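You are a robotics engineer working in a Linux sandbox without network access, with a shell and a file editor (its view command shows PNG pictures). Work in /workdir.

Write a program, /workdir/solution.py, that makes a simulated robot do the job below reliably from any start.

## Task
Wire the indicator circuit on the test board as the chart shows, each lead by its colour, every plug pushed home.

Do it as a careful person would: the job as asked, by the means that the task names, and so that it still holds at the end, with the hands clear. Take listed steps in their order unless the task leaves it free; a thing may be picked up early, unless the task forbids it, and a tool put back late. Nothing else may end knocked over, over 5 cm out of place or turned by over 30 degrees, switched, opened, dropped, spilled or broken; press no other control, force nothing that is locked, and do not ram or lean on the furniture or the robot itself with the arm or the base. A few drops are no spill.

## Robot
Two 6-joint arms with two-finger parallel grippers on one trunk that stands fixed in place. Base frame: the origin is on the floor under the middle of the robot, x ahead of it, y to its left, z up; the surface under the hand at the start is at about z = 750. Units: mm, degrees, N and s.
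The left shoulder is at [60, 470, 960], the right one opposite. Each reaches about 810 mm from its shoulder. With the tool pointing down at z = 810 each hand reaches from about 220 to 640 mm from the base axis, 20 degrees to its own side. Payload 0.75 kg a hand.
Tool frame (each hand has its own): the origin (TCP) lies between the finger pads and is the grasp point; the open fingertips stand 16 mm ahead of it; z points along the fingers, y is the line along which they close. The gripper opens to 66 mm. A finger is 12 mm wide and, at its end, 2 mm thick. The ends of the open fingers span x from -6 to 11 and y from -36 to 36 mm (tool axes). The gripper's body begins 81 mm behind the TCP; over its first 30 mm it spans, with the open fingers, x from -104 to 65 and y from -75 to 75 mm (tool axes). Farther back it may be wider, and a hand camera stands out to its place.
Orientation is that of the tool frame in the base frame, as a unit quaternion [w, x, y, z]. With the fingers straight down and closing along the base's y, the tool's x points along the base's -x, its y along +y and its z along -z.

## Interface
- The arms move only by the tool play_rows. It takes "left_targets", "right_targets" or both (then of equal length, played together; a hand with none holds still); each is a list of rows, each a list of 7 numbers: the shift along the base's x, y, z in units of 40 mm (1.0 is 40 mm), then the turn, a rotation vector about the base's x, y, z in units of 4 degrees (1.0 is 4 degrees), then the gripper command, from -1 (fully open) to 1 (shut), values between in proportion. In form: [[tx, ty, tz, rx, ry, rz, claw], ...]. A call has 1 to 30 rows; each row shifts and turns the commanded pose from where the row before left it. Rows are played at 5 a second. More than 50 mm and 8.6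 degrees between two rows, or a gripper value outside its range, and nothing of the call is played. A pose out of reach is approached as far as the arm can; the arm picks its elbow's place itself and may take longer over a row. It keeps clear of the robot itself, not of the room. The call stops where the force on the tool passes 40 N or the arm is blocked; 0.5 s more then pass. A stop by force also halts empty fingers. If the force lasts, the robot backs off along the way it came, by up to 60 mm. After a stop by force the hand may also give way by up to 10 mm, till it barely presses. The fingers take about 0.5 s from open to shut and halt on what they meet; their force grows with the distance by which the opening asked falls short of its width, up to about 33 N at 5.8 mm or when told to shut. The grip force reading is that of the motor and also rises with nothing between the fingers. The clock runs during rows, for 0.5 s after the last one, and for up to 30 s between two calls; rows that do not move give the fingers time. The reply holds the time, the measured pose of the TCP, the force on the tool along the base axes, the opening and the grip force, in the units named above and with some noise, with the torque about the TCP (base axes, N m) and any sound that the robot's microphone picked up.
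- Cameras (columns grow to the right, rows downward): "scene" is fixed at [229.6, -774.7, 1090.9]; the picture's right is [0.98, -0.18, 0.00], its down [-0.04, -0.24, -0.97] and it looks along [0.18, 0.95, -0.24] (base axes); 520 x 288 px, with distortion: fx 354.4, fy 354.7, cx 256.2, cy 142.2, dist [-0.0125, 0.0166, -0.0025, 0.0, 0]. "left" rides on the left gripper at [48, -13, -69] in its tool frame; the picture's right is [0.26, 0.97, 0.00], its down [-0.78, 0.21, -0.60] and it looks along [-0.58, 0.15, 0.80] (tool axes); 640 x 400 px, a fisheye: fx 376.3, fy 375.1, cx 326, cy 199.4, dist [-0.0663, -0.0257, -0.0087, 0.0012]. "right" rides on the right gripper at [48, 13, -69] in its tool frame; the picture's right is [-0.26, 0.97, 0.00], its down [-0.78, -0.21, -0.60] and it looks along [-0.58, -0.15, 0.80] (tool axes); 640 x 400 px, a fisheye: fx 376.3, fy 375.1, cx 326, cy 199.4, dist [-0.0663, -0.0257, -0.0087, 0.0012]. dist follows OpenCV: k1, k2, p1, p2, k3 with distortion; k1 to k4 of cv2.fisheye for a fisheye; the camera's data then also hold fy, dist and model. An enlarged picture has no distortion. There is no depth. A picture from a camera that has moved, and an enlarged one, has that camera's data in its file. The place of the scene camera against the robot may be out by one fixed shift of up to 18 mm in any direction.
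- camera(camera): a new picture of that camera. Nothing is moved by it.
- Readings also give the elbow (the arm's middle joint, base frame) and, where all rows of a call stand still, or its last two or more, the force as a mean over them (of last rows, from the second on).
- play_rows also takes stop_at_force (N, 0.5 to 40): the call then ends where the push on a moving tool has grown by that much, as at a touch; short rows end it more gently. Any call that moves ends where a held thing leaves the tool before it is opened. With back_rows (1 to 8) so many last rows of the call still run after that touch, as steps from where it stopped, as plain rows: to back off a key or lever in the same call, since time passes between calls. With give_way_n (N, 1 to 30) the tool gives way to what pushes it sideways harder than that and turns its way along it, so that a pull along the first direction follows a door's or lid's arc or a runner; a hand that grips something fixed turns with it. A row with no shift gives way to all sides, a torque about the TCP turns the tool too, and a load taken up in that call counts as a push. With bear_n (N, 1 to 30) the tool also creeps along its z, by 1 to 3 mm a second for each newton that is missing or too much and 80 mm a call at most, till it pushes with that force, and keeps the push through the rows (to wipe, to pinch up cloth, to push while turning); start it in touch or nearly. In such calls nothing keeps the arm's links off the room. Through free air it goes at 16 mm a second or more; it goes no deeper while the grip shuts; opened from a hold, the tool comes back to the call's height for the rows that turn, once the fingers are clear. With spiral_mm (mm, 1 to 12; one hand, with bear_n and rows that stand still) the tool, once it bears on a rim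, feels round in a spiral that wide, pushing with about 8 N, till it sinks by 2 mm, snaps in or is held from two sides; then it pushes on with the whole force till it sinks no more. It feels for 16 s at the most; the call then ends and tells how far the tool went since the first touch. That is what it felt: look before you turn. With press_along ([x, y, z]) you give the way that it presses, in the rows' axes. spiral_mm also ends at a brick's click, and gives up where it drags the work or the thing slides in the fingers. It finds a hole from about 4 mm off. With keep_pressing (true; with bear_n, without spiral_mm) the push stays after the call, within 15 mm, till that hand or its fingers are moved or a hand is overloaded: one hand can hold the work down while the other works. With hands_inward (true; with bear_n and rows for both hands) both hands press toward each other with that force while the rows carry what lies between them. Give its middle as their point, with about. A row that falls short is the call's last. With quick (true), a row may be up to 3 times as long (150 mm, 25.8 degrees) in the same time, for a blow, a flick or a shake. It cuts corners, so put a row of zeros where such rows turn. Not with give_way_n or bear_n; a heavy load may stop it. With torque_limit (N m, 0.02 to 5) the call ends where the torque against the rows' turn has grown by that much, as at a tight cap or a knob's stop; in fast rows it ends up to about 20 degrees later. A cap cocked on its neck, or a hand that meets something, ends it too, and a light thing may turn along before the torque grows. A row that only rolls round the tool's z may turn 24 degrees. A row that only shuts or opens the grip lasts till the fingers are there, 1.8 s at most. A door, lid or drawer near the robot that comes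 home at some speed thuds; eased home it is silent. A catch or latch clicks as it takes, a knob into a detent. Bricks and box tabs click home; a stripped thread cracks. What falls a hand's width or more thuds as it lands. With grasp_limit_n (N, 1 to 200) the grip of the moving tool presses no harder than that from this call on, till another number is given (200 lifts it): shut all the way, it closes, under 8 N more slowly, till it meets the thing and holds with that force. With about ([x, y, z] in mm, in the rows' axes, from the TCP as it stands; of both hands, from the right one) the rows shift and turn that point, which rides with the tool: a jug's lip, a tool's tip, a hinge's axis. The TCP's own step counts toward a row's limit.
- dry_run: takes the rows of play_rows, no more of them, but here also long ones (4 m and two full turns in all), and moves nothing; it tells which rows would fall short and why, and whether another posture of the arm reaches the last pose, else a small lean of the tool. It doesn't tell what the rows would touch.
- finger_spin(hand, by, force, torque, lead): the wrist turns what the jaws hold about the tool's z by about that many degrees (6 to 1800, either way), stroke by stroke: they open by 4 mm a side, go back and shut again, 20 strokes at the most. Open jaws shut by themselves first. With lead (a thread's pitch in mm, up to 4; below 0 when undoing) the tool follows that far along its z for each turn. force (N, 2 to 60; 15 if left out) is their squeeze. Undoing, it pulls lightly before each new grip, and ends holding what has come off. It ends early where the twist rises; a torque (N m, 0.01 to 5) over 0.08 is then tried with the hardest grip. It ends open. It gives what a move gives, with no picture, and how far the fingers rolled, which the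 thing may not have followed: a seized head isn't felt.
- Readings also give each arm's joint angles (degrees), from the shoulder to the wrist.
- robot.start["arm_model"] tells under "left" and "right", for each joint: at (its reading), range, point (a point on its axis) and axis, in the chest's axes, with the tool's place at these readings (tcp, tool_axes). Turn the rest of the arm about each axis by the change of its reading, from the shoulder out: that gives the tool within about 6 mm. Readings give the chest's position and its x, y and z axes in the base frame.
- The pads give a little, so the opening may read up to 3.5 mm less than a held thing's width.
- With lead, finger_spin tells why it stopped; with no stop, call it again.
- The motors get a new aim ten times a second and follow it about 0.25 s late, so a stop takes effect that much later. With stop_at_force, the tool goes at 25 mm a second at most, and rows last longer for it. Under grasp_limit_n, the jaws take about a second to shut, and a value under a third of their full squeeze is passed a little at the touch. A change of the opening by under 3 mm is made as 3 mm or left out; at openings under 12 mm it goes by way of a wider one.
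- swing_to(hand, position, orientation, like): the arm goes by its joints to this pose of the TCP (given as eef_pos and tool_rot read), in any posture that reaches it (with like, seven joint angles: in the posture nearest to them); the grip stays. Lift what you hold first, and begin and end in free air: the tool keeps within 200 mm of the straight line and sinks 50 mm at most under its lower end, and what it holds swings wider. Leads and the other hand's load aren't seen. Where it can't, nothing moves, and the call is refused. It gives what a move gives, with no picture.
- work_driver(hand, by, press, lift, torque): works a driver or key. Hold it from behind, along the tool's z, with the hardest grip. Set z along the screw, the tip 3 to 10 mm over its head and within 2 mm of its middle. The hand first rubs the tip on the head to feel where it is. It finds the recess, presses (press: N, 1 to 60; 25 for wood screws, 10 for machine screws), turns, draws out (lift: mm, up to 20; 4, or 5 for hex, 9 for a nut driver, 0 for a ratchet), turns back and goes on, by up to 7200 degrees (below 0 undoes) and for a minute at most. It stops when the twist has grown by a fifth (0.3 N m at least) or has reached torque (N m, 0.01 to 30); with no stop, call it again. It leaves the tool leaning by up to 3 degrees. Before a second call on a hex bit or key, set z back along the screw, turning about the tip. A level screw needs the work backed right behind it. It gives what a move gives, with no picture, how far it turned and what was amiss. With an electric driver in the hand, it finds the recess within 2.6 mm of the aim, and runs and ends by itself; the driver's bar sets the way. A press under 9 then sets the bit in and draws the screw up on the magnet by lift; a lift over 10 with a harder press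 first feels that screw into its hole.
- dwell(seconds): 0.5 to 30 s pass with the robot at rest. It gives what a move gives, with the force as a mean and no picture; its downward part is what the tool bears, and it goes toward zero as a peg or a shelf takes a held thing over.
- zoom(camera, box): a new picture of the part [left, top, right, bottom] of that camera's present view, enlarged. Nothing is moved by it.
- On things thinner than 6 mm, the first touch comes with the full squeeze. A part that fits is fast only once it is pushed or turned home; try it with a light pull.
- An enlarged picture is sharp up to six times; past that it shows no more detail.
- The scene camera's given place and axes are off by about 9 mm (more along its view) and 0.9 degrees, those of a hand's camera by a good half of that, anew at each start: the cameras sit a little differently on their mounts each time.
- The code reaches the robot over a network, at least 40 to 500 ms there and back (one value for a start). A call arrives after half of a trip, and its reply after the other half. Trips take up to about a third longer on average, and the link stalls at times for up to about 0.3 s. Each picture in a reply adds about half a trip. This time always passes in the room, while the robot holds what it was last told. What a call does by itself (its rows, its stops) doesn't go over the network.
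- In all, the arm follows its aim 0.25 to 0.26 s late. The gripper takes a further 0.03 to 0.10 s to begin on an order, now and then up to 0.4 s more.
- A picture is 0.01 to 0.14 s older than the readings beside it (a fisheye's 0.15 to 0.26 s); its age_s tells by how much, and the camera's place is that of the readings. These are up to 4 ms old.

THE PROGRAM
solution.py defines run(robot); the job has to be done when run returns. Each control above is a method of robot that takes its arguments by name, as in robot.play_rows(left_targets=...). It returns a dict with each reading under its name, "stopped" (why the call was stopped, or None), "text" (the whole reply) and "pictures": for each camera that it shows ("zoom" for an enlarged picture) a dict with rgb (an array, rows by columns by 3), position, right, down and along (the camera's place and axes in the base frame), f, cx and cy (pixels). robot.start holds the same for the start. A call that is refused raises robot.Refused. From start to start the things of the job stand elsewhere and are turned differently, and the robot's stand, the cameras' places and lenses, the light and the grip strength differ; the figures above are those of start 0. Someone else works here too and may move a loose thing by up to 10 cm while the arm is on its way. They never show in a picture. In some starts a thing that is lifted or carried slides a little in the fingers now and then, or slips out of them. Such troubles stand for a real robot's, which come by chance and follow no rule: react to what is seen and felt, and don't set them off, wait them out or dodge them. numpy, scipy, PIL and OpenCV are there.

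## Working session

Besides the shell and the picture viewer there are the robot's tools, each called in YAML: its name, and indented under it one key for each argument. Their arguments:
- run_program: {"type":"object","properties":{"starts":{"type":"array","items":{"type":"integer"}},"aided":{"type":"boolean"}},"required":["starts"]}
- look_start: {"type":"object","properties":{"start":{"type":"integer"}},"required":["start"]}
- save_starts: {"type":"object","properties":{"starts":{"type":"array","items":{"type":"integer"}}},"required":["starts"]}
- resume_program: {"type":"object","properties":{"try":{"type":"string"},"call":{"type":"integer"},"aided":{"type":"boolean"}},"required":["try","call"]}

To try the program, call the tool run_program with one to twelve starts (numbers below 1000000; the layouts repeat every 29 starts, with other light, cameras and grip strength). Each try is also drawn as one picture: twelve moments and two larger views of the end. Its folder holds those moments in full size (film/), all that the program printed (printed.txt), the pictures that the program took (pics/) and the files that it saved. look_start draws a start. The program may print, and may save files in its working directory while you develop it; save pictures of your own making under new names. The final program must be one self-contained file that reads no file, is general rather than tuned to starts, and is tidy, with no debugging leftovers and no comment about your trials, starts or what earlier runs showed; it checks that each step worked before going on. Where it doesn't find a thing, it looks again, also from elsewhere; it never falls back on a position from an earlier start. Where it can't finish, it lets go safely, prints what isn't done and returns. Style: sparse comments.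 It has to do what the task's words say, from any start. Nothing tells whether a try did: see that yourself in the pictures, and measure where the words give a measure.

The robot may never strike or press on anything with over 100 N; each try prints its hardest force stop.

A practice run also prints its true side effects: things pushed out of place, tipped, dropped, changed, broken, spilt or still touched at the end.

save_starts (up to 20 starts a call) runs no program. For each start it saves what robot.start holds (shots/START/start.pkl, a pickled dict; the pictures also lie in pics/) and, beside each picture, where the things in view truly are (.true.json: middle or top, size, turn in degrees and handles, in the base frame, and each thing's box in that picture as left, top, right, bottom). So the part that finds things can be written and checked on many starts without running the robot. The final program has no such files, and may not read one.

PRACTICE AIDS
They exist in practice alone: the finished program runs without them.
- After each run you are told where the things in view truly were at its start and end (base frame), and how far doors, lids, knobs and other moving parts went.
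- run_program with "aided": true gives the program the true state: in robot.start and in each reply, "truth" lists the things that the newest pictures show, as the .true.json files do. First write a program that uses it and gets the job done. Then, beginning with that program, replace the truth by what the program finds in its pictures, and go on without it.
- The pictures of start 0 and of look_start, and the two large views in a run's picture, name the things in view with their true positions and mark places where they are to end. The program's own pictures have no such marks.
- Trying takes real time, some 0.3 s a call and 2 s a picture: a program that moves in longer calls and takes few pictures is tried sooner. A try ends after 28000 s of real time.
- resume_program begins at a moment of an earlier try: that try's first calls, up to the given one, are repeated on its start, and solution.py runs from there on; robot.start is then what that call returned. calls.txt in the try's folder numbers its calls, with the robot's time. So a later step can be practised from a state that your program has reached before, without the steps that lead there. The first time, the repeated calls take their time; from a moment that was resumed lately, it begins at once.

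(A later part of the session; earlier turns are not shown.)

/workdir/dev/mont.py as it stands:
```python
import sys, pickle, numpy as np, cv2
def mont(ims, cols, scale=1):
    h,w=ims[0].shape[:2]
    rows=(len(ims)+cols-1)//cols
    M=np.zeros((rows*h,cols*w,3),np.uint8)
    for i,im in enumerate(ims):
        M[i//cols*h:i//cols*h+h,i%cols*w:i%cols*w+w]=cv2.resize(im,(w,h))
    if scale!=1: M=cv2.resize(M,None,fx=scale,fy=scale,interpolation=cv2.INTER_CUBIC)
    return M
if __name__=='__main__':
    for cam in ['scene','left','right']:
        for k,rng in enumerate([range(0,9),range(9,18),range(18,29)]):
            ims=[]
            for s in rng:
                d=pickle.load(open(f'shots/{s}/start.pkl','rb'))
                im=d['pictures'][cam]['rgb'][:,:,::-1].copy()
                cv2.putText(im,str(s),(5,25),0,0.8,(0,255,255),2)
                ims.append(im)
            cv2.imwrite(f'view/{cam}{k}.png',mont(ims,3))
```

```bash
cd /workdir && cat src/a_geom.py src/b_fit.py
```

```text
import numpy as np
import cv2
from scipy.spatial.transform import Rotation

UP = np.array([0.0, 0.0, 1.0])
TABLE = 750.0


# ---------------------------------------------------------------- geometry

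def unit(v):
    v = np.asarray(v, float)
    return v / np.maximum(np.linalg.norm(v, axis=-1, keepdims=True), 1e-12)


def turn(vector):
    return Rotation.from_rotvec(vector, degrees=True).as_matrix()


def turn_of(R):
    return Rotation.from_matrix(R).as_rotvec(degrees=True)


def rot_z(angle):
    c, s = np.cos(np.radians(angle)), np.sin(np.radians(angle))
    return np.array([[c, -s, 0], [s, c, 0], [0, 0, 1.0]])


def rot_y(angle):
    c, s = np.cos(np.radians(angle)), np.sin(np.radians(angle))
    return np.array([[c, 0, s], [0, 1.0, 0], [-s, 0, c]])


def frame(R=None, p=None):
    T = np.eye(4)
    if R is not None:
        T[:3, :3] = R
    if p is not None:
        T[:3, 3] = p
    return T


def inverse(T):
    return frame(T[:3, :3].T, -T[:3, :3].T @ T[:3, 3])


def apply(T, points):
    return np.asarray(points, float) @ T[:3, :3].T + T[:3, 3]


def shifted(T, by):
    return frame(T[:3, :3], T[:3, 3] + by)


def heading(v):
    return float(np.degrees(np.arctan2(v[1], v[0])))


def angle_between(a, b):
    return float(np.degrees(np.arccos(np.clip(unit(a) @ unit(b), -1, 1))))


def wrap(angle):
    return (angle + 180.0) % 360.0 - 180.0


def aligning(a, b):
    """The least rotation that takes direction a to direction b."""
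    return turn(unit(np.cross(a, b)) * angle_between(a, b))


def attitude(azimuth, lean, roll=0.0):
    """Tool orientation leaning from straight down toward an azimuth; roll 0 has the camera underneath."""
    return rot_z(azimuth) @ rot_y(180.0 - lean) @ rot_z(roll)


# ---------------------------------------------------------------- pictures

class View:
    """A picture with its lens; pose is the camera's frame as the robot reads it."""

    def __init__(self, picture):
        self.rgb = np.asarray(picture["rgb"])
        u, _, vt = np.linalg.svd(np.array([picture["right"], picture["down"], picture["along"]], float).T)
        self.pose = frame(u @ vt, picture["position"])
        self.focal = np.array([picture["f"], picture.get("fy", picture["f"])], float)
        self.centre = np.array([picture["cx"], picture["cy"]], float)
        self.model = picture.get("model")
        self.dist = np.array(picture.get("dist", np.zeros(5)), float)
        self.size = np.array(self.rgb.shape[1::-1])

    def project(self, points):
        x, y, z = np.moveaxis(np.asarray(points, float), -1, 0)
        k = self.dist
        if self.model == "fisheye":
            r = np.maximum(np.hypot(x, y), 1e-9)
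            t = np.arctan2(r, z)
            s = np.minimum(t, 1.15) ** 2
            gain = t * (1 + s * (k[0] + s * (k[1] + s * (k[2] + s * k[3])))) / r
            u, v = x * gain, y * gain
        else:
            u, v = x / np.maximum(z, 1e-3), y / np.maximum(z, 1e-3)
            if self.model is not None:
                s = np.minimum(u * u + v * v, 2.0)
                gain = 1 + s * (k[0] + s * (k[1] + s * k[4]))
                u, v = (u * gain + 2 * k[2] * u * v + k[3] * (s + 2 * u * u),
                        v * gain + k[2] * (s + 2 * v * v) + 2 * k[3] * u * v)
        return np.stack([u, v], -1) * self.focal + self.centre

    def rays(self, pixels):
        d = (np.asarray(pixels, float) - self.centre) / self.focal
        if self.model != "fisheye":
            return unit(np.concatenate([d, np.ones_like(d[..., :1])], -1))
        bent = np.maximum(np.linalg.norm(d, axis=-1, keepdims=True), 1e-9)
        t, k = bent, self.dist
        for _ in range(12):
            s = np.minimum(t, 1.15) ** 2
            t = bent / (1 + s * (k[0] + s * (k[1] + s * (k[2] + s * k[3]))))
        return np.concatenate([d / bent * np.sin(t), np.cos(t)], -1)

    def inside(self, pixels, margin=2.0):
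        return np.all((pixels >= margin) & (pixels <= self.size - 1 - margin), -1)


def sample(image, pixels):
    grid = np.ascontiguousarray(pixels, np.float32).reshape(-1, pixels.shape[-2], 2)
    values = cv2.remap(image, grid, None, cv2.INTER_LINEAR, borderMode=cv2.BORDER_REPLICATE)
    return values.reshape(pixels.shape[:-1] + image.shape[2:])


def blur(image, sigma):
    return cv2.GaussianBlur(np.asarray(image, np.float32), (0, 0), sigma)
from a_geom import *


# ---------------------------------------------------------------- outline fitting

def outline_in(view, points, tangents, outward):
    """Pixels and outward picture normals of an outline given in the camera's frame."""
    px, ahead, out = view.project(np.stack([points, points + 0.05 * tangents, points + 0.05 * outward]))
    normal = unit((ahead - px)[:, ::-1] * [1, -1])
    normal *= np.where(np.sum(normal * (out - px), 1) < 0, -1.0, 1.0)[:, None]
    return px, normal


def find_edges(image, px, normal, reach, signed):
    """Offset along each normal of the likeliest edge (brighter inside where signed), and its strength."""
    step = 0.5 if reach < 10 else 1.0
    span = 2 if reach < 20 else 3
    count = int(np.ceil(reach / step)) + 1
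    s = np.arange(-count - span, count + span + 1) * step
    grid = px[:, None] + s[None, :, None] * normal[:, None]
    side = normal[:, None, ::-1] * [1, -1]
    profile = (sample(image, grid - side) + sample(image, grid) + sample(image, grid + side)) / 3
    drop = profile[:, :-2 * span] - profile[:, 2 * span:]
    if drop.ndim == 3:
        drop = np.linalg.norm(drop, axis=2)
    elif not signed:
        drop = np.abs(drop)
    s = s[span:-span]
    left, mid, right = drop[:, :-2], drop[:, 1:-1], drop[:, 2:]
    merit = np.where((mid >= left) & (mid > right), mid * np.exp(-0.7 * (s[1:-1] / reach) ** 2), 0.0)
    best = merit.argmax(1)
    rows = np.arange(len(px))
    a, b, c = left[rows, best], mid[rows, best], right[rows, best]
    offset = s[1:-1][best] + step * np.clip(0.5 * (a - c) / np.minimum(a - 2 * b + c, -1e-6), -0.5, 0.5)
    return offset, np.where(merit[rows, best] > 0, b, 0.0)


class Trace:
    """One outline to be matched in one picture; shape(x) gives points, tangents, outward directions, weights."""

    def __init__(self, view, image, shape, contrast, signed=True, scale=1.0, hidden=None):
        self.view, self.image, self.shape = view, image, shape
        self.contrast, self.signed, self.scale, self.hidden = contrast, signed, scale, hidden

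    def measure(self, x, reach):
        points, tangents, outward, weight = self.shape(x)
        self.px, self.normal = outline_in(self.view, points, tangents, outward)
        self.seen = weight * (self.view.inside(self.px, 3) & (points[:, 2] > 5))
        if self.hidden is not None:
            self.seen = self.seen * (sample(self.hidden, self.px[None])[0] < 0.5)
        self.offset, strength = find_edges(self.image, self.px, self.normal, max(reach * self.scale, 1.5), self.signed)
        self.weight = self.seen * np.clip(1.5 * strength / self.contrast - 0.5, 0, 1)

    def moved(self, x):
        return np.sum((self.view.project(self.shape(x)[0]) - self.px) * self.normal, 1)

    def matched(self, tolerance=1.2):
        return self.weight * (np.abs(self.offset) < tolerance * max(self.scale, 1.0))

    def share(self, tolerance=1.2):
        return float(self.matched(tolerance).sum() / max(self.seen.sum(), 1e-6))


def fit(traces, x, spread, reaches, prior=None):
    """Robust least squares of outlines on picture edges; x is held to the prior within spread."""
    x = np.array(x, float)
    prior = x.copy() if prior is None else np.asarray(prior, float)
    stiffness = np.diag(1.0 / np.square(spread))
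    information = stiffness
    for reach in reaches:
        for trace in traces:
            trace.measure(x, reach)
        J = np.concatenate([np.stack([t.moved(x + 0.02 * e) for e in np.eye(len(x))], 1) / (0.02 * t.scale)
                            for t in traces])
        offset = np.concatenate([t.offset / t.scale for t in traces])
        weight = np.concatenate([t.weight for t in traces])
        change = np.zeros(len(x))
        for tolerance in np.maximum(reach * np.array([0.6, 0.4, 0.25, 0.18, 0.18]), 0.3):
            w = weight / (1 + ((offset - J @ change) / tolerance) ** 2) ** 2 / (1.5 * tolerance) ** 2
            information = J.T @ (J * w[:, None]) + stiffness
            change = np.linalg.solve(information, J.T @ (w * offset) + stiffness @ (prior - x))
        x += change
    for trace in traces:
        trace.measure(x, 2.0)
    return x, information


def nudged(T, x, about=(0.0, 0.0, 0.0)):
    """Frame T shifted by x[:3] and turned by x[3:6] about one of its own points."""
    pivot = apply(T, about)
    R = turn(x[3:6])
    return frame(R @ T[:3, :3], R @ (T[:3, 3] - pivot) + pivot + x[:3])
```

```bash
cd /workdir && cat src/c_board.py src/d_plug.py
```

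```text
from b_fit import *

# ---------------------------------------------------------------- the fingers in the hand camera

# Outline of the +y finger near its end in the tool frame, y counted from its pad.
FINGER_EDGE = np.array([[14.4, 15.9, -14], [8.6, 1.8, 16], [8.6, -0.2, 16], [-1.4, -0.2, 16], [-12.1, 3.0, -14]])
FINGER_ROOT = np.array([[26, 1, -37], [24, 22, -38], [25, 1, -56], [22, 27, -56], [-24, 6, -44], [-24, 25, -50]])


def finger_outline(width):
    points, tangents, outward = [], [], []
    for side in (1, -1):
        corners = (FINGER_EDGE + [0, width / 2, 0]) * [1, side, 1]
        for i, count, out in ((0, 16, (1, side, 0)), (2, 6, (0, -side, 0)), (3, 16, (0, -side, 0))):
            edge = corners[i + 1] - corners[i]
            points.append(corners[i] + (np.arange(count)[:, None] + 0.5) / count * edge)
            tangents.append(np.tile(unit(edge), (count, 1)))
            outward.append(np.tile(out, (count, 1)))
    return [np.concatenate(part).astype(float) for part in (points, tangents, outward)]


def finger_mask(view, mount, width, margin=4):
    """Where the fingers hide the scene; mount is the camera's frame in the tool frame."""
    mask = np.zeros(view.rgb.shape[:2], np.uint8)
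    corners = np.concatenate([FINGER_EDGE, FINGER_ROOT]) + [0, width / 2, 0]
    share = np.linspace(0, 1, 5)[:, None, None, None]
    body = (share * corners[:, None] + (1 - share) * corners[None]).reshape(-1, 3)
    for side in (1, -1):
        px = view.project(apply(inverse(mount), body * [1, side, 1]))
        cv2.fillConvexPoly(mask, cv2.convexHull(np.clip(px, -8000, 8000).astype(np.int32)), 1)
    size = 2 * int(margin * view.focal[0] / 376) + 1
    return cv2.dilate(mask, np.ones((size, size), np.uint8)).astype(np.float32)


def fit_mount(views, mount):
    """The camera's true frame in the tool frame, from the fingers' outlines in (view, opening) pairs."""
    traces = []
    for view, width in views:
        points, tangents, outward = finger_outline(width)

        def shape(x, points=points, tangents=tangents, outward=outward):
            T = inverse(shifted(mount, mount[:3, :3] @ x))
            return apply(T, points), tangents @ T[:3, :3].T, outward @ T[:3, :3].T, np.ones(len(points))

        dark = -np.log(blur(view.rgb.max(2), 0.8) + 25)
        traces.append(Trace(view, dark, shape, 0.25, scale=view.focal[0] / 376))
    grid = np.stack(np.meshgrid(np.arange(-11, 11.1), np.arange(-11, 11.1), np.arange(-18, 18.1, 2)), -1).reshape(-1, 3)
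    merit = np.zeros(len(grid))
    for trace in traces:
        points, tangents, outward, _ = (part[::2] for part in trace.shape(np.zeros(3)))
        normal = outline_in(trace.view, points, tangents, outward)[1] * 4 * trace.scale
        px = trace.view.project(points - grid[:, None])
        merit += np.clip(sample(trace.image, px - normal) - sample(trace.image, px + normal), -0.5, 0.5).mean(1)
    x, _ = fit(traces, grid[merit.argmax()], [8, 8, 12], [5, 3, 2, 1.5])
    return shifted(mount, mount[:3, :3] @ x), min(trace.share() for trace in traces)


# ---------------------------------------------------------------- the test board

# Board frame: origin amid the row of sockets on the white tops, x toward the chart, y to the left.
TOP_WIDTH, TOP_DEPTH, TOP_PLATE, PITCH, PAIR, RING = 87.5, 52.6, 1.0, 106.0, 44.0, 6.15
SOCKET_HEIGHT = 788.0
MODULES = np.array([1.5, 0.5, -0.5, -1.5]) * PITCH
SOCKETS = np.array([[0.0, y + side * PAIR / 2, 0.0] for y in MODULES for side in (1, -1)])


def board_outline():
    points, outward, ring = [], [], []
    for y in MODULES:
        for normal, half, other, count in (((1, 0, 0), TOP_DEPTH, TOP_WIDTH, 22), ((0, 1, 0), TOP_WIDTH, TOP_DEPTH, 14)):
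            for n in (np.array(normal, float), -np.array(normal, float)):
                along = np.linspace(-1, 1, count)[:, None] * (other / 2 - 3) * np.cross(UP, n)
                points.append([0, y, 0] + n * half / 2 + along)
                outward.append(np.tile(n, (count, 1)))
                ring += [-1] * count
    angles = np.linspace(0, 2 * np.pi, 24, endpoint=False)
    radial = np.stack([np.cos(angles), np.sin(angles), 0 * angles], 1)
    for index, socket in enumerate(SOCKETS):
        points.append(socket + RING * radial)
        outward.append(-radial)
        ring += [index] * len(angles)
    return np.concatenate(points), np.concatenate(outward), np.array(ring)


BOARD_POINTS, BOARD_OUTWARD, BOARD_RING = board_outline()


def board_shape(T, taken=()):
    """The white tops' rims and the free sockets' rings, for the board at T in the camera's frame."""
    facing = np.sum((inverse(T)[:3, 3] - BOARD_POINTS) * BOARD_OUTWARD, 1) > 0
    points = BOARD_POINTS - np.outer(facing & (BOARD_RING < 0), TOP_PLATE * UP)
    R = T[:3, :3]
    return apply(T, points), np.cross(UP, BOARD_OUTWARD) @ R.T, BOARD_OUTWARD @ R.T, 1.0 - np.isin(BOARD_RING, taken)


def board_pattern(yaw, cell):
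    x, y = np.meshgrid(np.arange(-110, 110.1, cell), np.arange(-230, 230.1, cell), indexing="ij")
    u, v = (np.stack([x, y, 0 * x], -1) @ rot_z(yaw))[..., :2].transpose(2, 0, 1)
    v = np.abs(v[..., None] - MODULES).min(-1)
    depth = np.minimum(TOP_DEPTH / 2 - np.abs(u), TOP_WIDTH / 2 - v)
    ring = np.hypot(u, v - PAIR / 2)
    lettered = ((u < -10) & (v < 25) & (depth > 2)) | ((u > 10) & (np.abs(v - PAIR / 2) < 11))
    white = (depth > 0) & ~lettered & (ring > RING)
    dark = ((depth < 0) & (depth > -9)) * 1.0 + (ring < RING) * 3.0
    return (white / white.sum() - dark / dark.sum()).astype(np.float32)


def whiteness(view):
    return blur(view.rgb.min(2), 0.7)


def board_candidates(view, hidden, T, reach, yaws, heights, count):
    """Coarse matches of the board's pattern round the guess T (in the camera's frame), best first."""
    cell = 2.0
    x, y = np.meshgrid(np.arange(-110 - reach[0], 110.1 + reach[0], cell),
                       np.arange(-230 - reach[1], 230.1 + reach[1], cell), indexing="ij")
    white = blur(view.rgb.min(2), 1.2 * view.focal[0] / 376)
    patterns = [board_pattern(yaw, cell) for yaw in yaws]
    found = []
    for z in heights:
        px = view.project(apply(T, np.stack([x, y, z + 0 * x], -1)))
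        seen = view.inside(px) & (sample(hidden, px) < 0.5)
        if seen.sum() < 200:
            continue
        plan = sample(white, px)
        level = np.percentile(plan[seen], 90)
        plan = (np.clip((plan / (level + 1) - 0.6) / 0.25, -1, 1) * seen).astype(np.float32)
        for yaw, pattern in zip(yaws, patterns):
            merit = cv2.matchTemplate(plan, pattern, cv2.TM_CCORR)
            for i, j in np.argwhere(merit == cv2.dilate(merit, np.ones((15, 15)))):
                found.append((merit[i, j], i * cell - reach[0], j * cell - reach[1], z, yaw))
    chosen = []
    for _, *place, yaw in sorted(found, reverse=True):
        if all(np.hypot(place[0] - other[0], place[1] - other[1]) > 12 for other, _ in chosen):
            chosen.append((place, yaw))
        if len(chosen) == count:
            break
    return [T @ frame(rot_z(yaw), place) for place, yaw in chosen]


def fit_board(shots, T, spread, reaches, taken=()):
    """Refines the board's frame T in (view, hidden) pairs from one camera place: frame, traces, information."""
    def shape(x):
        return board_shape(nudged(T, x, pivot), taken)

    gaze = unit(apply(T, SOCKETS))[:, 2]
    pivot = SOCKETS[gaze.argmax()]
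    traces = []
    for view, hidden in shots:
        image = whiteness(view)
        traces.append(Trace(view, image, shape, 0.15 * np.percentile(image, 95), scale=view.focal[0] / 376, hidden=hidden))
    x, information = fit(traces, np.zeros(6), np.repeat(spread, 3), reaches)
    return nudged(T, x, pivot), traces, information
from c_board import *

# ---------------------------------------------------------------- the plugs

COLOURS = ("red", "yellow", "green", "blue")
# Along the plug's axis from the middle of its barrel, the pin ahead.
RADIUS, FACE, TIP, TAIL = 6.0, 13.0, 27.0, -23.0


def balanced(view):
    """The picture with its colour cast taken out."""
    rgb = blur(view.rgb, 0.7)
    few = rgb[::4, ::4].reshape(-1, 3)
    top = few.max(1)
    pale = few[(few.min(1) > 0.6 * top) & (top > 0.5 * np.percentile(top, 95)) & (top < 250)]
    if len(pale) < 100:
        return rgb
    cast = np.median(pale / pale.mean(1, keepdims=True), 0)
    return rgb / cast.astype(np.float32)


def tint(rgb, colour):
    """How strongly each pixel shows a lead's colour, in grey levels."""
    r, g, b = np.moveaxis(rgb, -1, 0)
    if colour == "red":
        value = r - np.maximum(g, b) - 1.5 * np.maximum(g - b, 0)
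    elif colour == "yellow":
        value = np.minimum(r, g) - b - np.abs(r - g)
    elif colour == "green":
        value = g - 0.5 * (np.maximum(r, b) + r) - 2 * np.maximum(b - 0.85 * g, 0)
    else:
        value = b - 0.5 * (np.maximum(r, g) + r) - 2 * np.maximum(g - 0.8 * b, 0)
    return np.maximum(value, 0).astype(np.float32)


def colour_mask(rgb, colour):
    value = tint(rgb, colour)
    return ((value > 0.2 * rgb.max(2)) & (value > 12)).astype(np.uint8)


def plug_basis(centre, axis):
    across = -centre + (centre @ axis) * axis
    distance = np.linalg.norm(across)
    toward = across / distance
    return toward, np.cross(axis, toward), distance


def flanks(centre, axis, along, radius):
    toward, aside, distance = plug_basis(centre, axis)
    along, side = np.tile(along, 2)[:, None], np.repeat([1.0, -1.0], len(along))[:, None]
    radius = np.tile(radius * np.ones(len(along) // 2), 2)[:, None]
    cos = np.minimum(radius / distance, 0.99)
    normal = cos * toward + side * np.sqrt(1 - cos ** 2) * aside
    return centre + along * axis + radius * normal, np.tile(axis, (len(side), 1)), normal


def rim(centre, axis, along, across):
    toward, aside, distance = plug_basis(centre, axis)
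    end = np.sign(along)
    face_seen = -(centre + along * axis) @ axis * end > 0
    u = np.concatenate([across, -across])[:, None]
    normal = u * aside + (-1 if face_seen else 1) * np.sqrt(1 - u ** 2) * toward
    return centre + along * axis + RADIUS * normal, np.cross(axis, normal), np.tile(end * axis, (len(u), 1))


def body_shape(centre, axis):
    """The coloured part's outline: barrel, its two ends and the tail."""
    parts = [flanks(centre, axis, np.linspace(-11.5, 12, 12), RADIUS),
             rim(centre, axis, FACE, np.linspace(0.45, 0.88, 5)),
             rim(centre, axis, -FACE, np.linspace(0.74, 0.86, 3)),
             flanks(centre, axis, np.linspace(-17, -22, 4), np.linspace(3.7, 3.25, 4))]
    points, tangents, outward = (np.concatenate(part) for part in zip(*parts))
    return points, tangents, outward, np.ones(len(points))


def pin_shape(centre, axis):
    aside = plug_basis(centre, axis)[1]
    end = (centre + TIP * axis + np.array([[-0.3], [0.0], [0.3]]) * aside, np.tile(aside, (3, 1)), np.tile(axis, (3, 1)))
    points, tangents, outward = (np.concatenate(part) for part in
                                 zip(flanks(centre, axis, np.linspace(15, 24.5, 8), 2.0), end))
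    return points, tangents, outward, np.ones(len(points))


class Plug:
    def __init__(self, centre, axis, quality=0.0):
        self.centre, self.axis, self.quality = np.asarray(centre, float), unit(axis), quality

    def at(self, along):
        return self.centre + along * self.axis

    def moved(self, T):
        return Plug(apply(T, self.centre), T[:3, :3] @ self.axis, self.quality)

    def varied(self, basis, x):
        """Shifted by x[:3] and tipped by x[3:5] degrees toward the last two axes of a basis."""
        return Plug(self.centre + basis @ x[:3], self.axis + basis[:, 1:] @ np.radians(x[3:5]))


def plug_traces(view, rgb, colour, plug_of, hidden=None, pin=True):
    value = tint(rgb, colour)
    guess = plug_of(np.zeros(5))
    core = view.project(guess.centre + np.linspace(-12, 12, 25)[:, None] * guess.axis)
    level = max(np.percentile(sample(value, core[None]), 70), 12.0)
    scale = float(np.clip(view.focal[0] / np.linalg.norm(guess.centre) / 3.0, 1.0, 4.0))

    def body(x):
        plug = plug_of(x)
        return body_shape(plug.centre, plug.axis)

    def metal(x):
        plug = plug_of(x)
        return pin_shape(plug.centre, plug.axis)

    traces = [Trace(view, value, body, 0.2 * level, scale=scale, hidden=hidden)]
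    if pin:
        grey = np.log(rgb.mean(2) + 20)
        traces.append(Trace(view, grey, metal, 0.15, signed=False, scale=scale, hidden=hidden))
    return traces


def fit_plug(view, rgb, colour, guess, up, spread, reaches, hidden=None, pin=True):
    """Refines a plug in the camera's frame; spread is along, aside, up, then turned aside and upward."""
    aside = unit(np.cross(up, guess.axis))
    basis = np.stack([guess.axis, aside, np.cross(guess.axis, aside)], 1)
    traces = plug_traces(view, rgb, colour, lambda x: guess.varied(basis, x), hidden, pin)
    x, _ = fit(traces[:1], np.zeros(5), spread, reaches)
    if pin:
        x, _ = fit(traces, x, spread, [1.5, 1.2], prior=np.zeros(5))
    plug = guess.varied(basis, x)
    body = traces[0]
    plug.quality = float(body.matched(1.0).sum() / max(body.seen.sum(), 0.7 * len(body.seen)))
    return plug, traces


def find_plugs(view, pose, colour, hidden, rgb=None):
    """The plugs of one colour in a picture taken from pose, in the base frame, surest first."""
    rgb = balanced(view) if rgb is None else rgb
    mask = cv2.morphologyEx(colour_mask(rgb, colour), cv2.MORPH_CLOSE, np.ones((3, 3), np.uint8))
    depth = cv2.distanceTransform(mask, cv2.DIST_L2, 5)
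    up = pose[2, :3]

    def on_table(px):
        rays = view.rays(px)
        return rays * np.clip((TABLE + RADIUS - pose[2, 3]) / np.minimum(rays @ up, -0.05), 60, 900)[..., None]

    found = []
    peaks = np.argwhere((depth >= cv2.dilate(depth, np.ones((7, 7)))) & (depth > 2.5))[:, ::-1]
    done = np.zeros(mask.shape, bool)
    for u, v in sorted(peaks.tolist(), key=lambda p: -depth[p[1], p[0]])[:400]:
        point = on_table(np.array([u, v], float))
        expected = RADIUS * view.focal[0] / np.linalg.norm(point)
        if done[v, u] or not 0.55 * expected < depth[v, u] < 2.2 * expected:
            continue
        labels = cv2.connectedComponents((depth > 0.72 * depth[v, u]).astype(np.uint8))[1]
        blob = labels == labels[v, u]
        done |= blob
        spots = on_table(np.argwhere(blob)[:, ::-1].astype(float))
        if len(spots) < 5:
            continue
        middle = spots.mean(0)
        axis = np.linalg.svd(spots - middle, full_matrices=False)[2][0]
        tries = []
        for nearer in {1.0, min(1.0, round(1.1 * expected / depth[v, u], 1))}:
            for way in (1, -1):
                guess = Plug(middle * nearer + way * axis, way * axis)
                plug, _ = fit_plug(view, rgb, colour, guess, up, [8, 8, 12, 25, 12], [6, 4, 2.5, 2], hidden, pin=False)
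                ends = sample(mask, view.project(plug.centre + np.array([[-17, -20, -22], [19, 22, 25]])[..., None] * plug.axis))
                plug.quality *= 0.7 + 0.3 * (ends[0].mean() - ends[1].mean())
                tries.append(plug)
        best = max(tries, key=lambda p: p.quality).moved(pose)
        if best.quality > 0.45 and all(np.linalg.norm(best.centre - other.centre) > 10 for other in found):
            found.append(best)
    return sorted(found, key=lambda p: -p.quality)
```

```bash
cd /workdir && cat dev/xlib.py dev/util.py dev/m.py dev/e5.py
```

```text
import numpy as np, cv2, pickle, time
from scipy.spatial.transform import Rotation as Rot
np.set_printoptions(precision=2, suppress=True, linewidth=160)
def quat_mat(q): return Rot.from_quat([q[1],q[2],q[3],q[0]]).as_matrix()
def mat_quat(R):
    q=Rot.from_matrix(R).as_quat(); return [float(q[3]),float(q[0]),float(q[1]),float(q[2])]
def rv(v): return Rot.from_rotvec(np.radians(v)).as_matrix()
def vr(R): return np.degrees(Rot.from_matrix(R).as_rotvec())
DOWN=np.diag([-1.,1,-1])
def ori(az,tilt,roll=0):
    """tool z leans by tilt toward azimuth az; roll 0 has the camera underneath"""
    return rv([0,0,az])@rv([0,-tilt,0])@DOWN@rv([0,0,roll])
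class X:
    def __init__(s,robot):
        s.r=robot; s.last=robot.start; s.grip={'left':-1.,'right':-1.}; s.n=0
        s.cmd={h:s.pose(h) for h in ('left','right')}
    def pose(s,h): return np.array(s.last[h+'_eef_pos'],float),quat_mat(s.last[h+'_tool_rot'])
    def play(s,**k):
        s.last=s.r.play_rows(**k)
        if s.last['stopped']: print('STOP',s.last['stopped'])
        return s.last
    def go(s,h,p,R=None,grip=None,step=30,turn=7,still=0,**k):
        p0,R0=s.cmd[h]; p=np.array(p,float)
        if R is None: R=R0
        if grip is not None: s.grip[h]=grip
        d=p-p0; w=vr(R@R0.T)
        n=int(max(1,np.ceil(np.linalg.norm(d)/step),np.ceil(np.linalg.norm(w)/turn)))
        rows=[[*map(float,d/n/40),*map(float,w/n/4),s.grip[h]]]*n+[[0,0,0,0,0,0,s.grip[h]]]*still
        for i in range(0,len(rows),30): s.play(**{h+'_targets':rows[i:i+30]},**k)
        s.cmd[h]=(p,R)
        pm,Rm=s.pose(h)
        print(h,'t',s.last['t'],'cmd',p,'err',pm-p,'rot',vr(Rm@R.T),'F',s.last[h+'_ft_force'],'w',s.last[h+'_gripper_width'],'q',s.last[h+'_joint angles'])
    def shot(s,cam,name,box=None):
        r=s.r.camera(camera=cam) if box is None else s.r.zoom(camera=cam,box=box)
        p=r['pictures'][cam if box is None else 'zoom']
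        d=dict(p); d['state']={k:v for k,v in s.last.items() if k not in('pictures','text')}; d['truth']=r.get('truth')
        pickle.dump(d,open(name+'.pkl','wb')); cv2.imwrite(name+'.png',p['rgb'][:,:,::-1])
        return r
SIDE={'left':-1,'right':1}
def Rz(a): c,s=np.cos(np.radians(a)),np.sin(np.radians(a)); return np.array([[c,-s,0],[s,c,0],[0,0,1.]])
def Ry(a): c,s=np.cos(np.radians(a)),np.sin(np.radians(a)); return np.array([[c,0,s],[0,1.,0],[-s,0,c]])
UP,FORE,HAND,BEND=305.85,300.,199.7,11.23
def fk(h,q):
    s=SIDE[h]; A=Rz(s*q[0]); F=A@Ry(q[1]+q[2]); R=F@Rz(s*q[3])@Ry(q[4])@Rz(s*q[5])
    return np.array([60,-470*s,960.])+(A@Ry(q[1]+BEND))[:,2]*UP+F[:,2]*FORE+R[:,2]*HAND,R
def ik(h,p,R):
    s=SIDE[h]; w=p-R[:,2]*HAND-np.array([60,-470*s,960.]); d=np.linalg.norm(w)
    if d>UP+FORE: return None
    az=np.degrees(np.arctan2(w[1],w[0])); th=np.degrees(np.arctan2(np.hypot(w[0],w[1]),w[2]))
    a=np.degrees(np.arccos((UP**2+d*d-FORE**2)/(2*UP*d))); b=np.degrees(np.arccos((FORE**2+d*d-UP**2)/(2*FORE*d)))
    q1=th-a-BEND; M=(Rz(az)@Ry(th+b)).T@R
    return np.array([s*az,q1,th+b-q1,s*np.degrees(np.arctan2(M[1,2],M[0,2])),np.degrees(np.arccos(M[2,2])),s*np.degrees(np.arctan2(M[2,1],-M[2,0]))])
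def settle(x,h,p,R,n=3):
    for i in range(n):
        pm,Rm=x.pose(h); pc,Rc=x.cmd[h]
        x.go(h,pc+(p-pm),R@Rm.T@Rc,still=1)
def plugs(r): return [(t['name'][0],t['centre'],t['yaw'],t['tilt']) for t in r['truth'] if 'plug' in t['name']] if isinstance(r['truth'],list) else [(t['name'][0],t['centre'],t['yaw'],t['tilt']) for t in r['truth']['things'] if 'plug' in t['name']]
import sys, json, glob, pickle, os
sys.path.insert(0,'/workdir/src'); sys.path.insert(0,'/workdir/dev')
import numpy as np, cv2
np.set_printoptions(precision=2, suppress=True, linewidth=170)
from mont import mont
def loadpic(path):
    if path.endswith('.pkl'): return pickle.load(open(path,'rb'))
    d=json.load(open(path[:-4]+'.json')); d['rgb']=cv2.imread(path)[:,:,::-1].copy(); return d
def draw(im,px,col=(0,255,0),s=1):
    for p in np.asarray(px).reshape(-1,2):
        if np.all(np.abs(p)<5000): cv2.circle(im,tuple(np.int32(np.round(((p+.5)*s-.5)*16))),12,col,-1,cv2.LINE_AA,4)
def big(rgb,s=1): return cv2.resize(np.ascontiguousarray(rgb[:,:,::-1]),None,fx=s,fy=s,interpolation=cv2.INTER_CUBIC)
def tool_of(st,h):
    from a_geom import frame, Rotation
    q=st[h+'_tool_rot']; return frame(Rotation.from_quat([*q[1:],q[0]]).as_matrix(),st[h+'_eef_pos'])
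def true_plugs(things):
    if isinstance(things,dict): things=things['things']
    return [(t['name'].split()[0],np.array(t['centre'],float),t['tilt']) for t in things if 'plug' in t['name']]
import sys, numpy as np, cv2
out=sys.argv[1]; cols=int(sys.argv[2]); fs=sys.argv[3:]
ims=[cv2.imread(f) for f in fs]
h=max(i.shape[0] for i in ims); w=max(i.shape[1] for i in ims)
rows=(len(ims)+cols-1)//cols
M=np.zeros((rows*h,cols*w,3),np.uint8)
for k,im in enumerate(ims):
    im=im.copy(); cv2.putText(im,fs[k].split('/')[-1][:-4],(4,16),0,0.55,(0,255,255),1)
    M[k//cols*h:k//cols*h+im.shape[0],k%cols*w:k%cols*w+im.shape[1]]=im
if M.shape[1]>2000: M=cv2.resize(M,None,fx=2000/M.shape[1],fy=2000/M.shape[1],interpolation=cv2.INTER_AREA)
cv2.imwrite('/workdir/view/'+out+'.png',M)
def run(robot):
    x=X(robot); h='right'; x.grip[h]=0.1; x.grip['left']=-1
    p,R=x.pose(h)
    x.go(h,p+[2,3,0],R,still=1)
    x.go(h,x.cmd[h][0],grip=1,still=4); print(x.last['right_gripper_force'])
    r=x.shot(h,'a0',[220,0,440,220]); print(plugs(r))
    x.go(h,x.cmd[h][0]+[0,0,100],still=1)
    r=x.shot(h,'a1',[220,0,440,220]); print(plugs(r)); x.shot('scene','a2',[170,110,370,288])
    x.go(h,[440,-120,890],ori(0,0,0)@rv([0,0,0]) if 0 else ori(10,52),still=1)
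    r=x.shot(h,'a3'); print(plugs(r)); x.shot('scene','a4',[170,80,400,288])
    x.go(h,[500,-72,850],ori(10,52),still=1)
    r=x.shot(h,'a5'); print(plugs(r)); x.shot(h,'a6',[220,0,440,220]); x.shot('scene','a7',[250,130,380,240])
    x.go('left',[470,130,900],ori(-80,5),still=1)
    x.shot('left','a8')
```

View /workdir/start0/pics/000_scene.png

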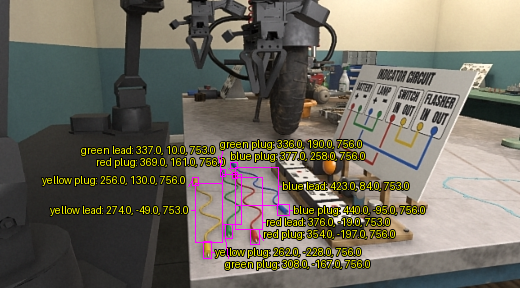

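```bash
cd /workdir && ls runs/008_start0 runs/008_start0/pics; python3 dev/m.py a 2 start0/pics/000_left.png start0/pics/000_right.png runs/008_start0/a5.png runs/008_start0/a8.png runs/008_start0/a6.png runs/008_start0/a7.png; cat dev/t_board0.py dev/t_plug0.py; cat shots/0/pics/*scene.true.json | head -c 1500
```

```text
runs/008_start0:
a0.pkl
a0.png
a1.pkl
a1.png
a2.pkl
a2.png
a3.pkl
a3.png
a4.pkl
a4.png
a5.pkl
a5.png
a6.pkl
a6.png
a7.pkl
a7.png
a8.pkl
a8.png
calls.txt
film
film.png
pics
printed.txt
solution.py

runs/008_start0/pics:
021_zoom.json
021_zoom.png
023_zoom.json
023_zoom.png
024_zoom.json
024_zoom.png
027_right.json
027_right.png
028_zoom.json
028_zoom.png
030_right.json
030_right.png
031_zoom.json
031_zoom.png
032_zoom.json
032_zoom.png
035_left.json
035_left.png
from util import *; from c_board import *
import time
def tool_of(st,h):
    q=st[h+'_tool_rot']; return frame(Rotation.from_quat([*q[1:],q[0]]).as_matrix(),st[h+'_eef_pos'])
def find(v,hid,guess,reach=(80,140),yaws=range(-12,13,3),heights=(-10,0,10,20)):
    best=None
    for T in board_candidates(v,hid,inverse(v.pose)@guess,reach,yaws,heights,4):
        T,tr,I=fit_board([(v,hid)],T,[10,3],[8,5,3,2,1.5]); t=tr[0]
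        sc=t.matched().sum()-0.5*t.seen.sum()
        if best is None or sc>best[0]: best=(sc,T,t)
    return best
if __name__=='__main__':
  ims=[]
  for s in range(29):
    d=pickle.load(open(f'shots/{s}/start.pkl','rb')); o=''
    for h in ('left','right'):
        v=View(d['pictures'][h]); w=d[h+'_gripper_width']; t0=time.time()
        M,sh=fit_mount([(v,w)],inverse(tool_of(d,h))@v.pose); hid=finger_mask(v,M,w)
        v.pose=tool_of(d,h)@M
        sc,T,t=find(v,hid,frame(turn([0,2.5,0]),[520,0,790])); B=v.pose@T
        o+=f' | {sh:.2f} {t.seen.sum():.0f} {t.share():.2f} {B[:3,3].round(0)} {turn_of(B[:3,:3]).round(1)}'
        if s<3:
            im=big(v.rgb); im[hid>0,0]+=40; draw(im,t.px); ims.append(im)
    print(s,o,round(time.time()-t0,1))
  cv2.imwrite('view/a.png',mont(ims,3))
from util import *; from d_plug import *
import time
ims=[]; Q=[]; miss=0; fp=0
for s in range(29):
    d=pickle.load(open(f'shots/{s}/start.pkl','rb'))
    for h in ('left','right'):
        v=View(d['pictures'][h]); w=d[h+'_gripper_width']
        M,sh=fit_mount([(v,w)],inverse(tool_of(d,h))@v.pose); hid=finger_mask(v,M,w); pose=shifted(tool_of(d,h)@M,[0,0,-12])
        things=[t for t in json.load(open(f'shots/{s}/pics/000_{h}.true.json'))['things'] if 'plug' in t['name'] and 'box' in t]
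        rgb=balanced(v); im=big(v.rgb); bad=False
        for c in COLOURS:
            F=find_plugs(v,pose,c,hid,rgb); used=set()
            for p in F:
                q=p.moved(inverse(pose)); px=v.project(q.centre); draw(im,v.project(body_shape(q.centre,q.axis)[0]))
                m=[i for i,t in enumerate(things) if t['name'].startswith(c) and t['box'][0]-5<px[0]<t['box'][2]+5 and t['box'][1]-5<px[1]<t['box'][3]+5]
                if m:
                    used.add(m[0]); tc=things[m[0]]['centre']; Q.append(p.quality)
                    if np.sign(p.axis[1])!=np.sign(tc[1]-np.mean([t['centre'][1] for t in things if t['name'].startswith(c)])+1e-3*tc[1]): print(s,h,c,'way?',p.centre,p.axis,round(p.quality,2))
                else: print(s,h,c,'false',p.centre,round(p.quality,2)); bad=True
            for i,t in enumerate(things):
                l,u,r,b=t['box']
                if t['name'].startswith(c) and i not in used and l>3 and u>3 and r<636 and b<396 and hid[u:b,l:r].max()==0: print(s,h,c,'missed',t['box']); bad=True
        if bad: cv2.putText(im,f'{s}{h}',(5,390),0,.7,(0,255,255),2); ims.append(im)
print(len(Q),np.percentile(Q,[0,10,50,90]))
if ims: cv2.imwrite('view/a.png',mont(ims[:6],3))
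{"time_s": 0.0, "things": [{"name": "red lead", "centre": [376.0, -19.0, 753.0], "corners": [[355.0, -174.0, 756.0], [355.0, -174.0, 756.0], [368.0, 138.0, 756.0], [368.0, 138.0, 756.0]], "top_z": 756.0, "box": [235, 177, 262, 229]}, {"name": "red plug", "centre": [369.0, 161.0, 756.0], "size": [12.0, 12.0, 50.0], "yaw": 7.0, "tilt": 90, "foot_top_z": [750.0, 762.0], "box": [232, 172, 237, 178]}, {"name": "red plug", "centre": [354.0, -197.0, 756.0], "size": [12.0, 12.0, 50.0], "yaw": -10.0, "tilt": 90, "foot_top_z": [750.0, 762.0], "box": [250, 229, 259, 244]}, {"name": "yellow lead", "centre": [274.0, -49.0, 753.0], "corners": [[256.0, 107.0, 756.0], [262.0, -205.0, 756.0], [262.0, -205.0, 756.0], [256.0, 107.0, 756.0]], "top_z": 756.0, "box": [195, 183, 222, 242]}, {"name": "yellow plug", "centre": [256.0, 130.0, 756.0], "size": [12.0, 12.0, 50.0], "yaw": 8.0, "tilt": 90, "foot_top_z": [750.0, 762.0], "box": [192, 177, 198, 185]}, {"name": "yellow plug", "centre": [262.0, -228.0, 756.0], "size": [12.0, 12.0, 50.0], "yaw": -7.0, "tilt": 90, "foot_top_z": [750.0, 762.0], "box": [203, 241, 211, 258]}, {"name": "blue lead", "centre": [423.0, 84.0, 753.0], "corners": [[381.0, 235.0, 756.0], [436.0, -72.0, 756.0], [436.0, -72.0, 756.0], [381.0, 235.0, 756.0]], "top_z": 756.0, "box": [235, 167, 278, 205]}, {"name": "blue plug", "centre": [377.0, 258.0, 756.0], "size": [12.0, 12.0, 50.0], "yaw": 17.0, "tilt": 90, "foot_top_z": [750.0, 762.0], "box": [230, 162, 237, 168]}, {"name":
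```

View /workdir/view/a.png

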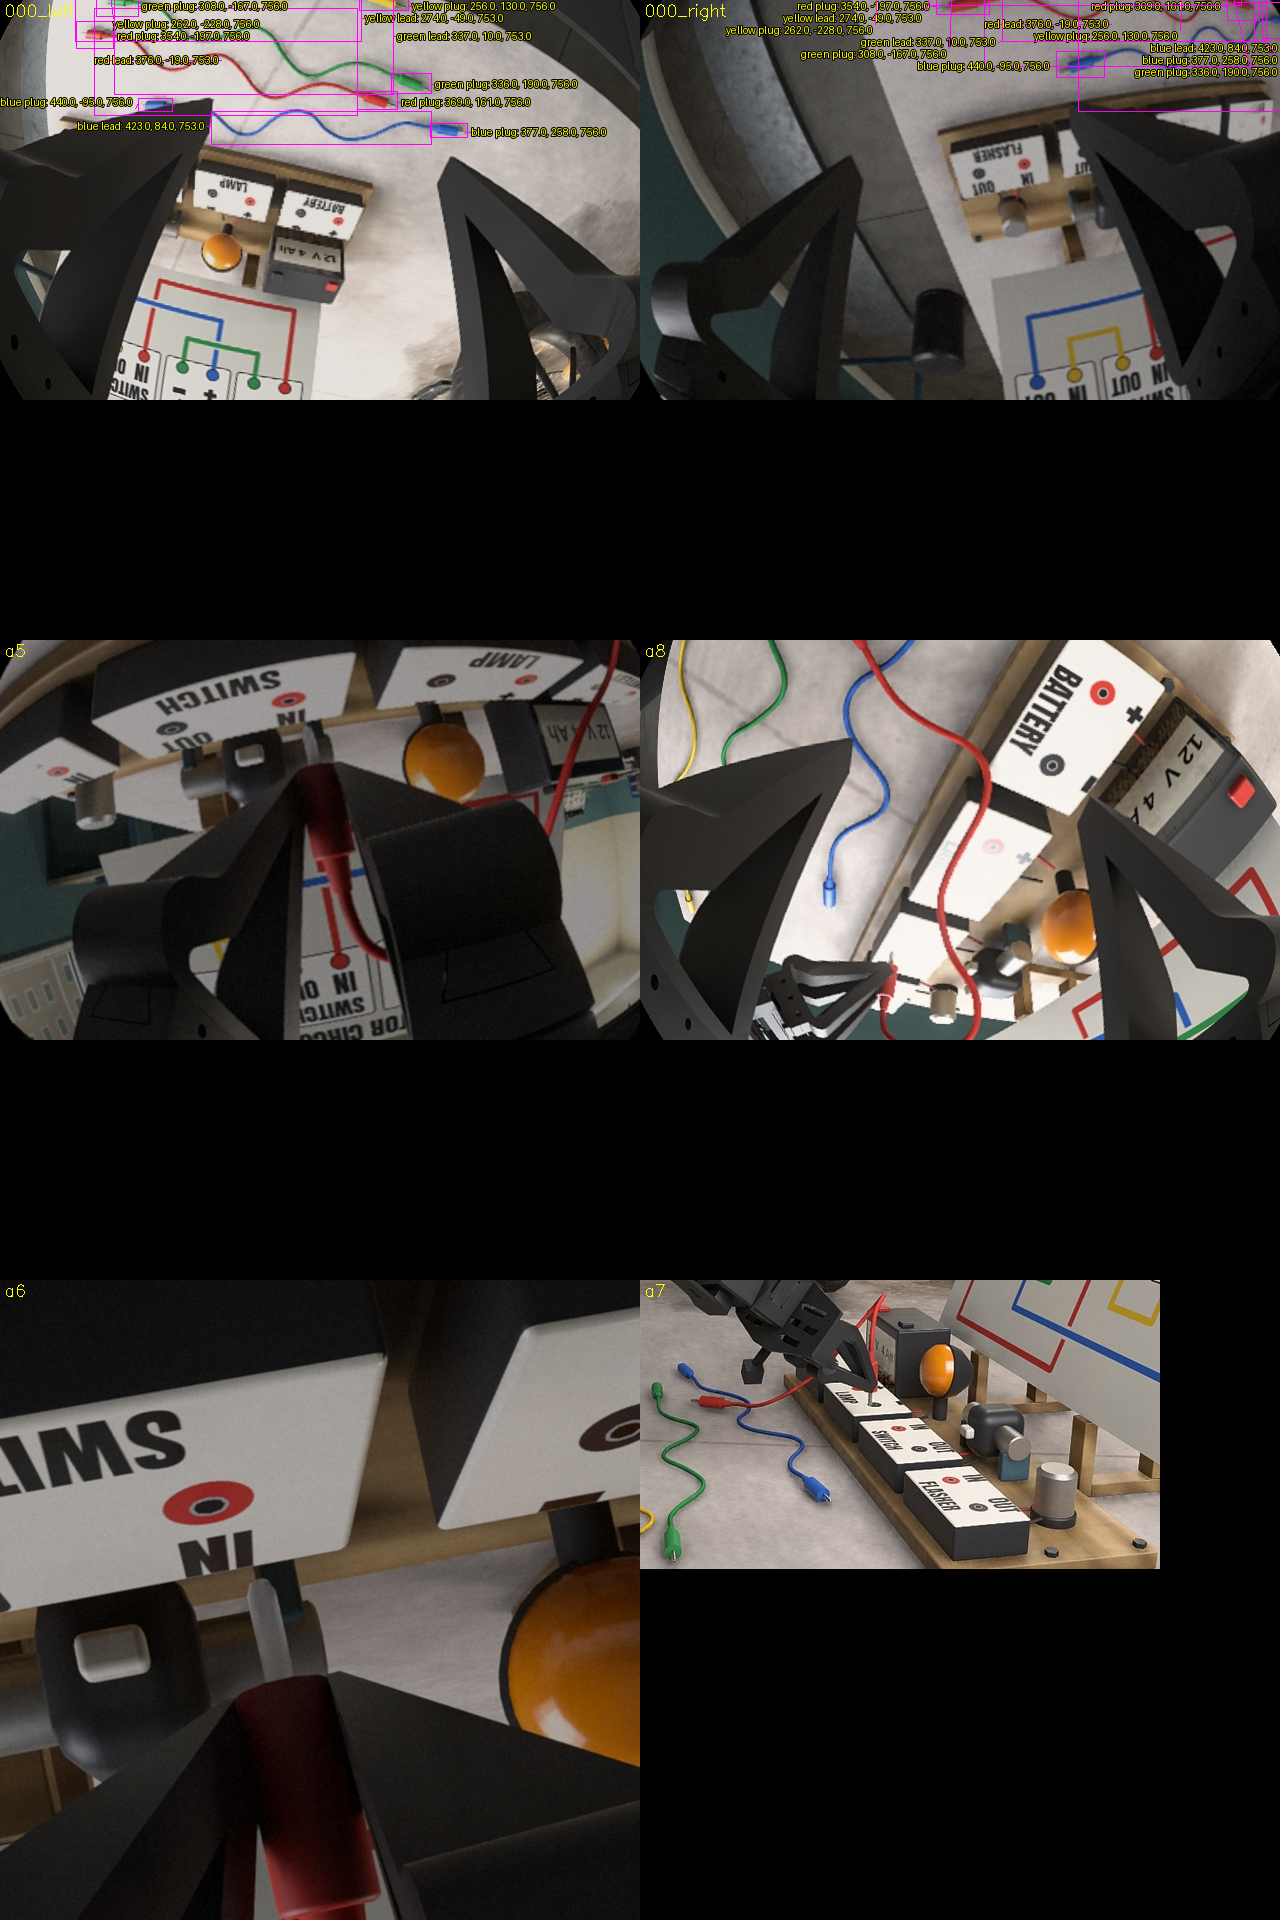

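```bash
cd /workdir && cat dev/calib_board.py dev/e3.py; tail -5 runs/008_start0/calls.txt; python3 - <<'E'
import json,pickle
d=json.load(open('shots/0/pics/000_scene.true.json'))
print([t['name'] for t in d['things']], [k for k in d])
s=pickle.load(open('shots/0/start.pkl','rb')); print([k for k in s])
print({k:(v if k!='rgb' else 0) for k,v in s['pictures']['right'].items()})
E
```

```text
from util import *; from b_fit import *
def board_shape(T,g,detail=True):
    W,D,P,S,r,th,ox=g
    eye=inverse(T)[:3,3]; pts=[];tan=[];out=[]
    for m in (1.5,.5,-.5,-1.5):
        c=np.array([ox,m*P,0])
        for n,half,other,k in (((1,0,0),D/2,W/2,22),((-1,0,0),D/2,W/2,22),((0,1,0),W/2,D/2,14),((0,-1,0),W/2,D/2,14)):
            n=np.array(n,float); t=np.cross(UP,n); q=c+n*half+np.linspace(-1,1,k)[:,None]*(other-3)*t
            if (eye-q[0])@n>0: q=q-th*UP
            pts.append(q); tan.append(np.tile(t,(k,1))); out.append(np.tile(n,(k,1)))
        for s in (.5,-.5):
            a=np.linspace(0,2*np.pi,20,endpoint=False); n=np.stack([np.cos(a),np.sin(a),0*a],1)
            pts.append([0,m*P+s*S,0]+r*n); tan.append(np.cross(UP,n)); out.append(-n)
    pts,tan,out=map(np.concatenate,(pts,tan,out))
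    return apply(T,pts),tan@T[:3,:3].T,out@T[:3,:3].T,np.ones(len(pts))
if __name__=='__main__':
    g0=np.array([87.5,52.6,108,44,6.15,1,0])
    names=[f'{h}{z}{i}' for h in 'rl' for i in (0,1,2,3,4,5,6) for z in ('','z')]
    V={n:View(loadpic(f'runs/006_start0/{n}.pkl')) for n in names}
    T0={}; ims=[]
    for n in names:
        v=V[n]; img=blur(v.rgb.min(2),0.7); v.img=img
        if 'z' not in n:
            best=None
            for dx in (-10,0,10):
              for dy in (-10,0,10):
                B=frame(None,[503+dx,(-42 if n[0]=='r' else -28)+dy,787]); T=inverse(v.pose)@B
                T=frame(v.pose[:3,:3].T@turn([-.7,2.8,-.5])@v.pose[:3,:3])@T@frame(None,[10*(v.pose[2,3]-787)/200,2,-0])
                tr=Trace(v,img,lambda x:board_shape(nudged(T,x),g0),20)
                x,_=fit([tr],np.zeros(6),[15,15,15,3,3,3],[16,12,8,6,4,3,2,2])
                if best is None or tr.matched().sum()>best[0]: best=(tr.matched().sum(),nudged(T,x))
            T0[n]=best[1]; Tb=best[1]; print(n,round(best[0]),(v.pose@Tb)[:3,3],turn_of((v.pose@Tb)[:3,:3]))
        else: T0[n]=T0[n.replace('z','')]
    pickle.dump(T0,open('dev/T0.pkl','wb'))
    ims=[]
    for n in ['r1','r4','r5','l1','l4','l5']:
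        v=V[n]; im=big(v.rgb); draw(im,v.project(board_shape(T0[n],g0)[0])); ims.append(im)
    cv2.imwrite('view/a.png',mont(ims,3))
def run(robot):
    x=X(robot)
    x.go('left',[250,330,1050],ori(0,0))
    n=0
    for p,R in [([400,-170,930],ori(0,0)),([430,-80,930],ori(0,0)),([440,-170,900],ori(0,-20)),([440,-100,900],ori(0,-15)),([440,-30,900],ori(30,10)),([400,-100,1000],ori(0,0)),([330,-150,950],ori(0,0)),([450,-100,900],ori(0,25)),([450,0,900],ori(0,25))]:
        x.go('right',p,R,still=3); x.shot('right',f'r{n}'); x.shot('right',f'rz{n}',[190,90,450,350]); n+=1
    x.go('right',[500,-100,900],ori(0,50),still=3)
    for d in [[1,0,0]]*8+[[-1,0,0]]*10+[[0,1,0]]*8+[[0,-1,0]]*10+[[0,0,1]]*8+[[0,0,-1]]*10:
        x.go('right',x.cmd['right'][0]+d,still=1)
    for i in range(3): x.go('right',x.cmd['right'][0],still=15)
    x.go('right',[250,-330,1050],ori(0,0))
    n=0
    for p,R in [([400,170,930],ori(0,0)),([430,80,930],ori(0,0)),([440,170,900],ori(0,-20)),([440,100,900],ori(0,-15)),([440,30,900],ori(-30,10)),([400,100,1000],ori(0,0)),([330,150,950],ori(0,0)),([450,100,900],ori(0,25)),([450,0,900],ori(0,25))]:
        x.go('left',p,R,still=3); x.shot('left',f'l{n}'); x.shot('left',f'lz{n}',[190,90,450,350]); n+=1
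25 25.8 s camera
26 25.9 s zoom
27 26.0 s zoom
28 29.2 s play_rows
29 29.3 s camera
['red lead', 'red plug', 'red plug', 'yellow lead', 'yellow plug', 'yellow plug', 'blue lead', 'blue plug', 'blue plug', 'green lead', 'green plug', 'green plug'] ['time_s', 'things']
['stopped', 'text', 't', 'left_eef_pos', 'left_tool_rot', 'left_ft_force', 'left_ft_torque', 'left_gripper_width', 'left_gripper_force', 'left_joint angles', 'left_elbow', 'right_eef_pos', 'right_tool_rot', 'right_ft_force', 'right_ft_torque', 'right_gripper_width', 'right_gripper_force', 'right_joint angles', 'right_elbow', 'chest position', 'chest axes', 'pictures', 'arm_model']
{'position': array([ 318.2, -189.3, 1108.4]), 'right': array([ 0.2507,  0.9679, -0.0193]), 'down': array([ 0.7862, -0.1919,  0.5874]), 'along': array([ 0.5648, -0.1625, -0.809 ]), 'f': 376.3, 'cx': 326.0, 'cy': 199.4, 'fy': 375.1, 'dist': array([-0.0663, -0.0257, -0.0087,  0.0012]), 'model': 'fisheye', 'age_s': 0.222, 'rgb': 0}
```

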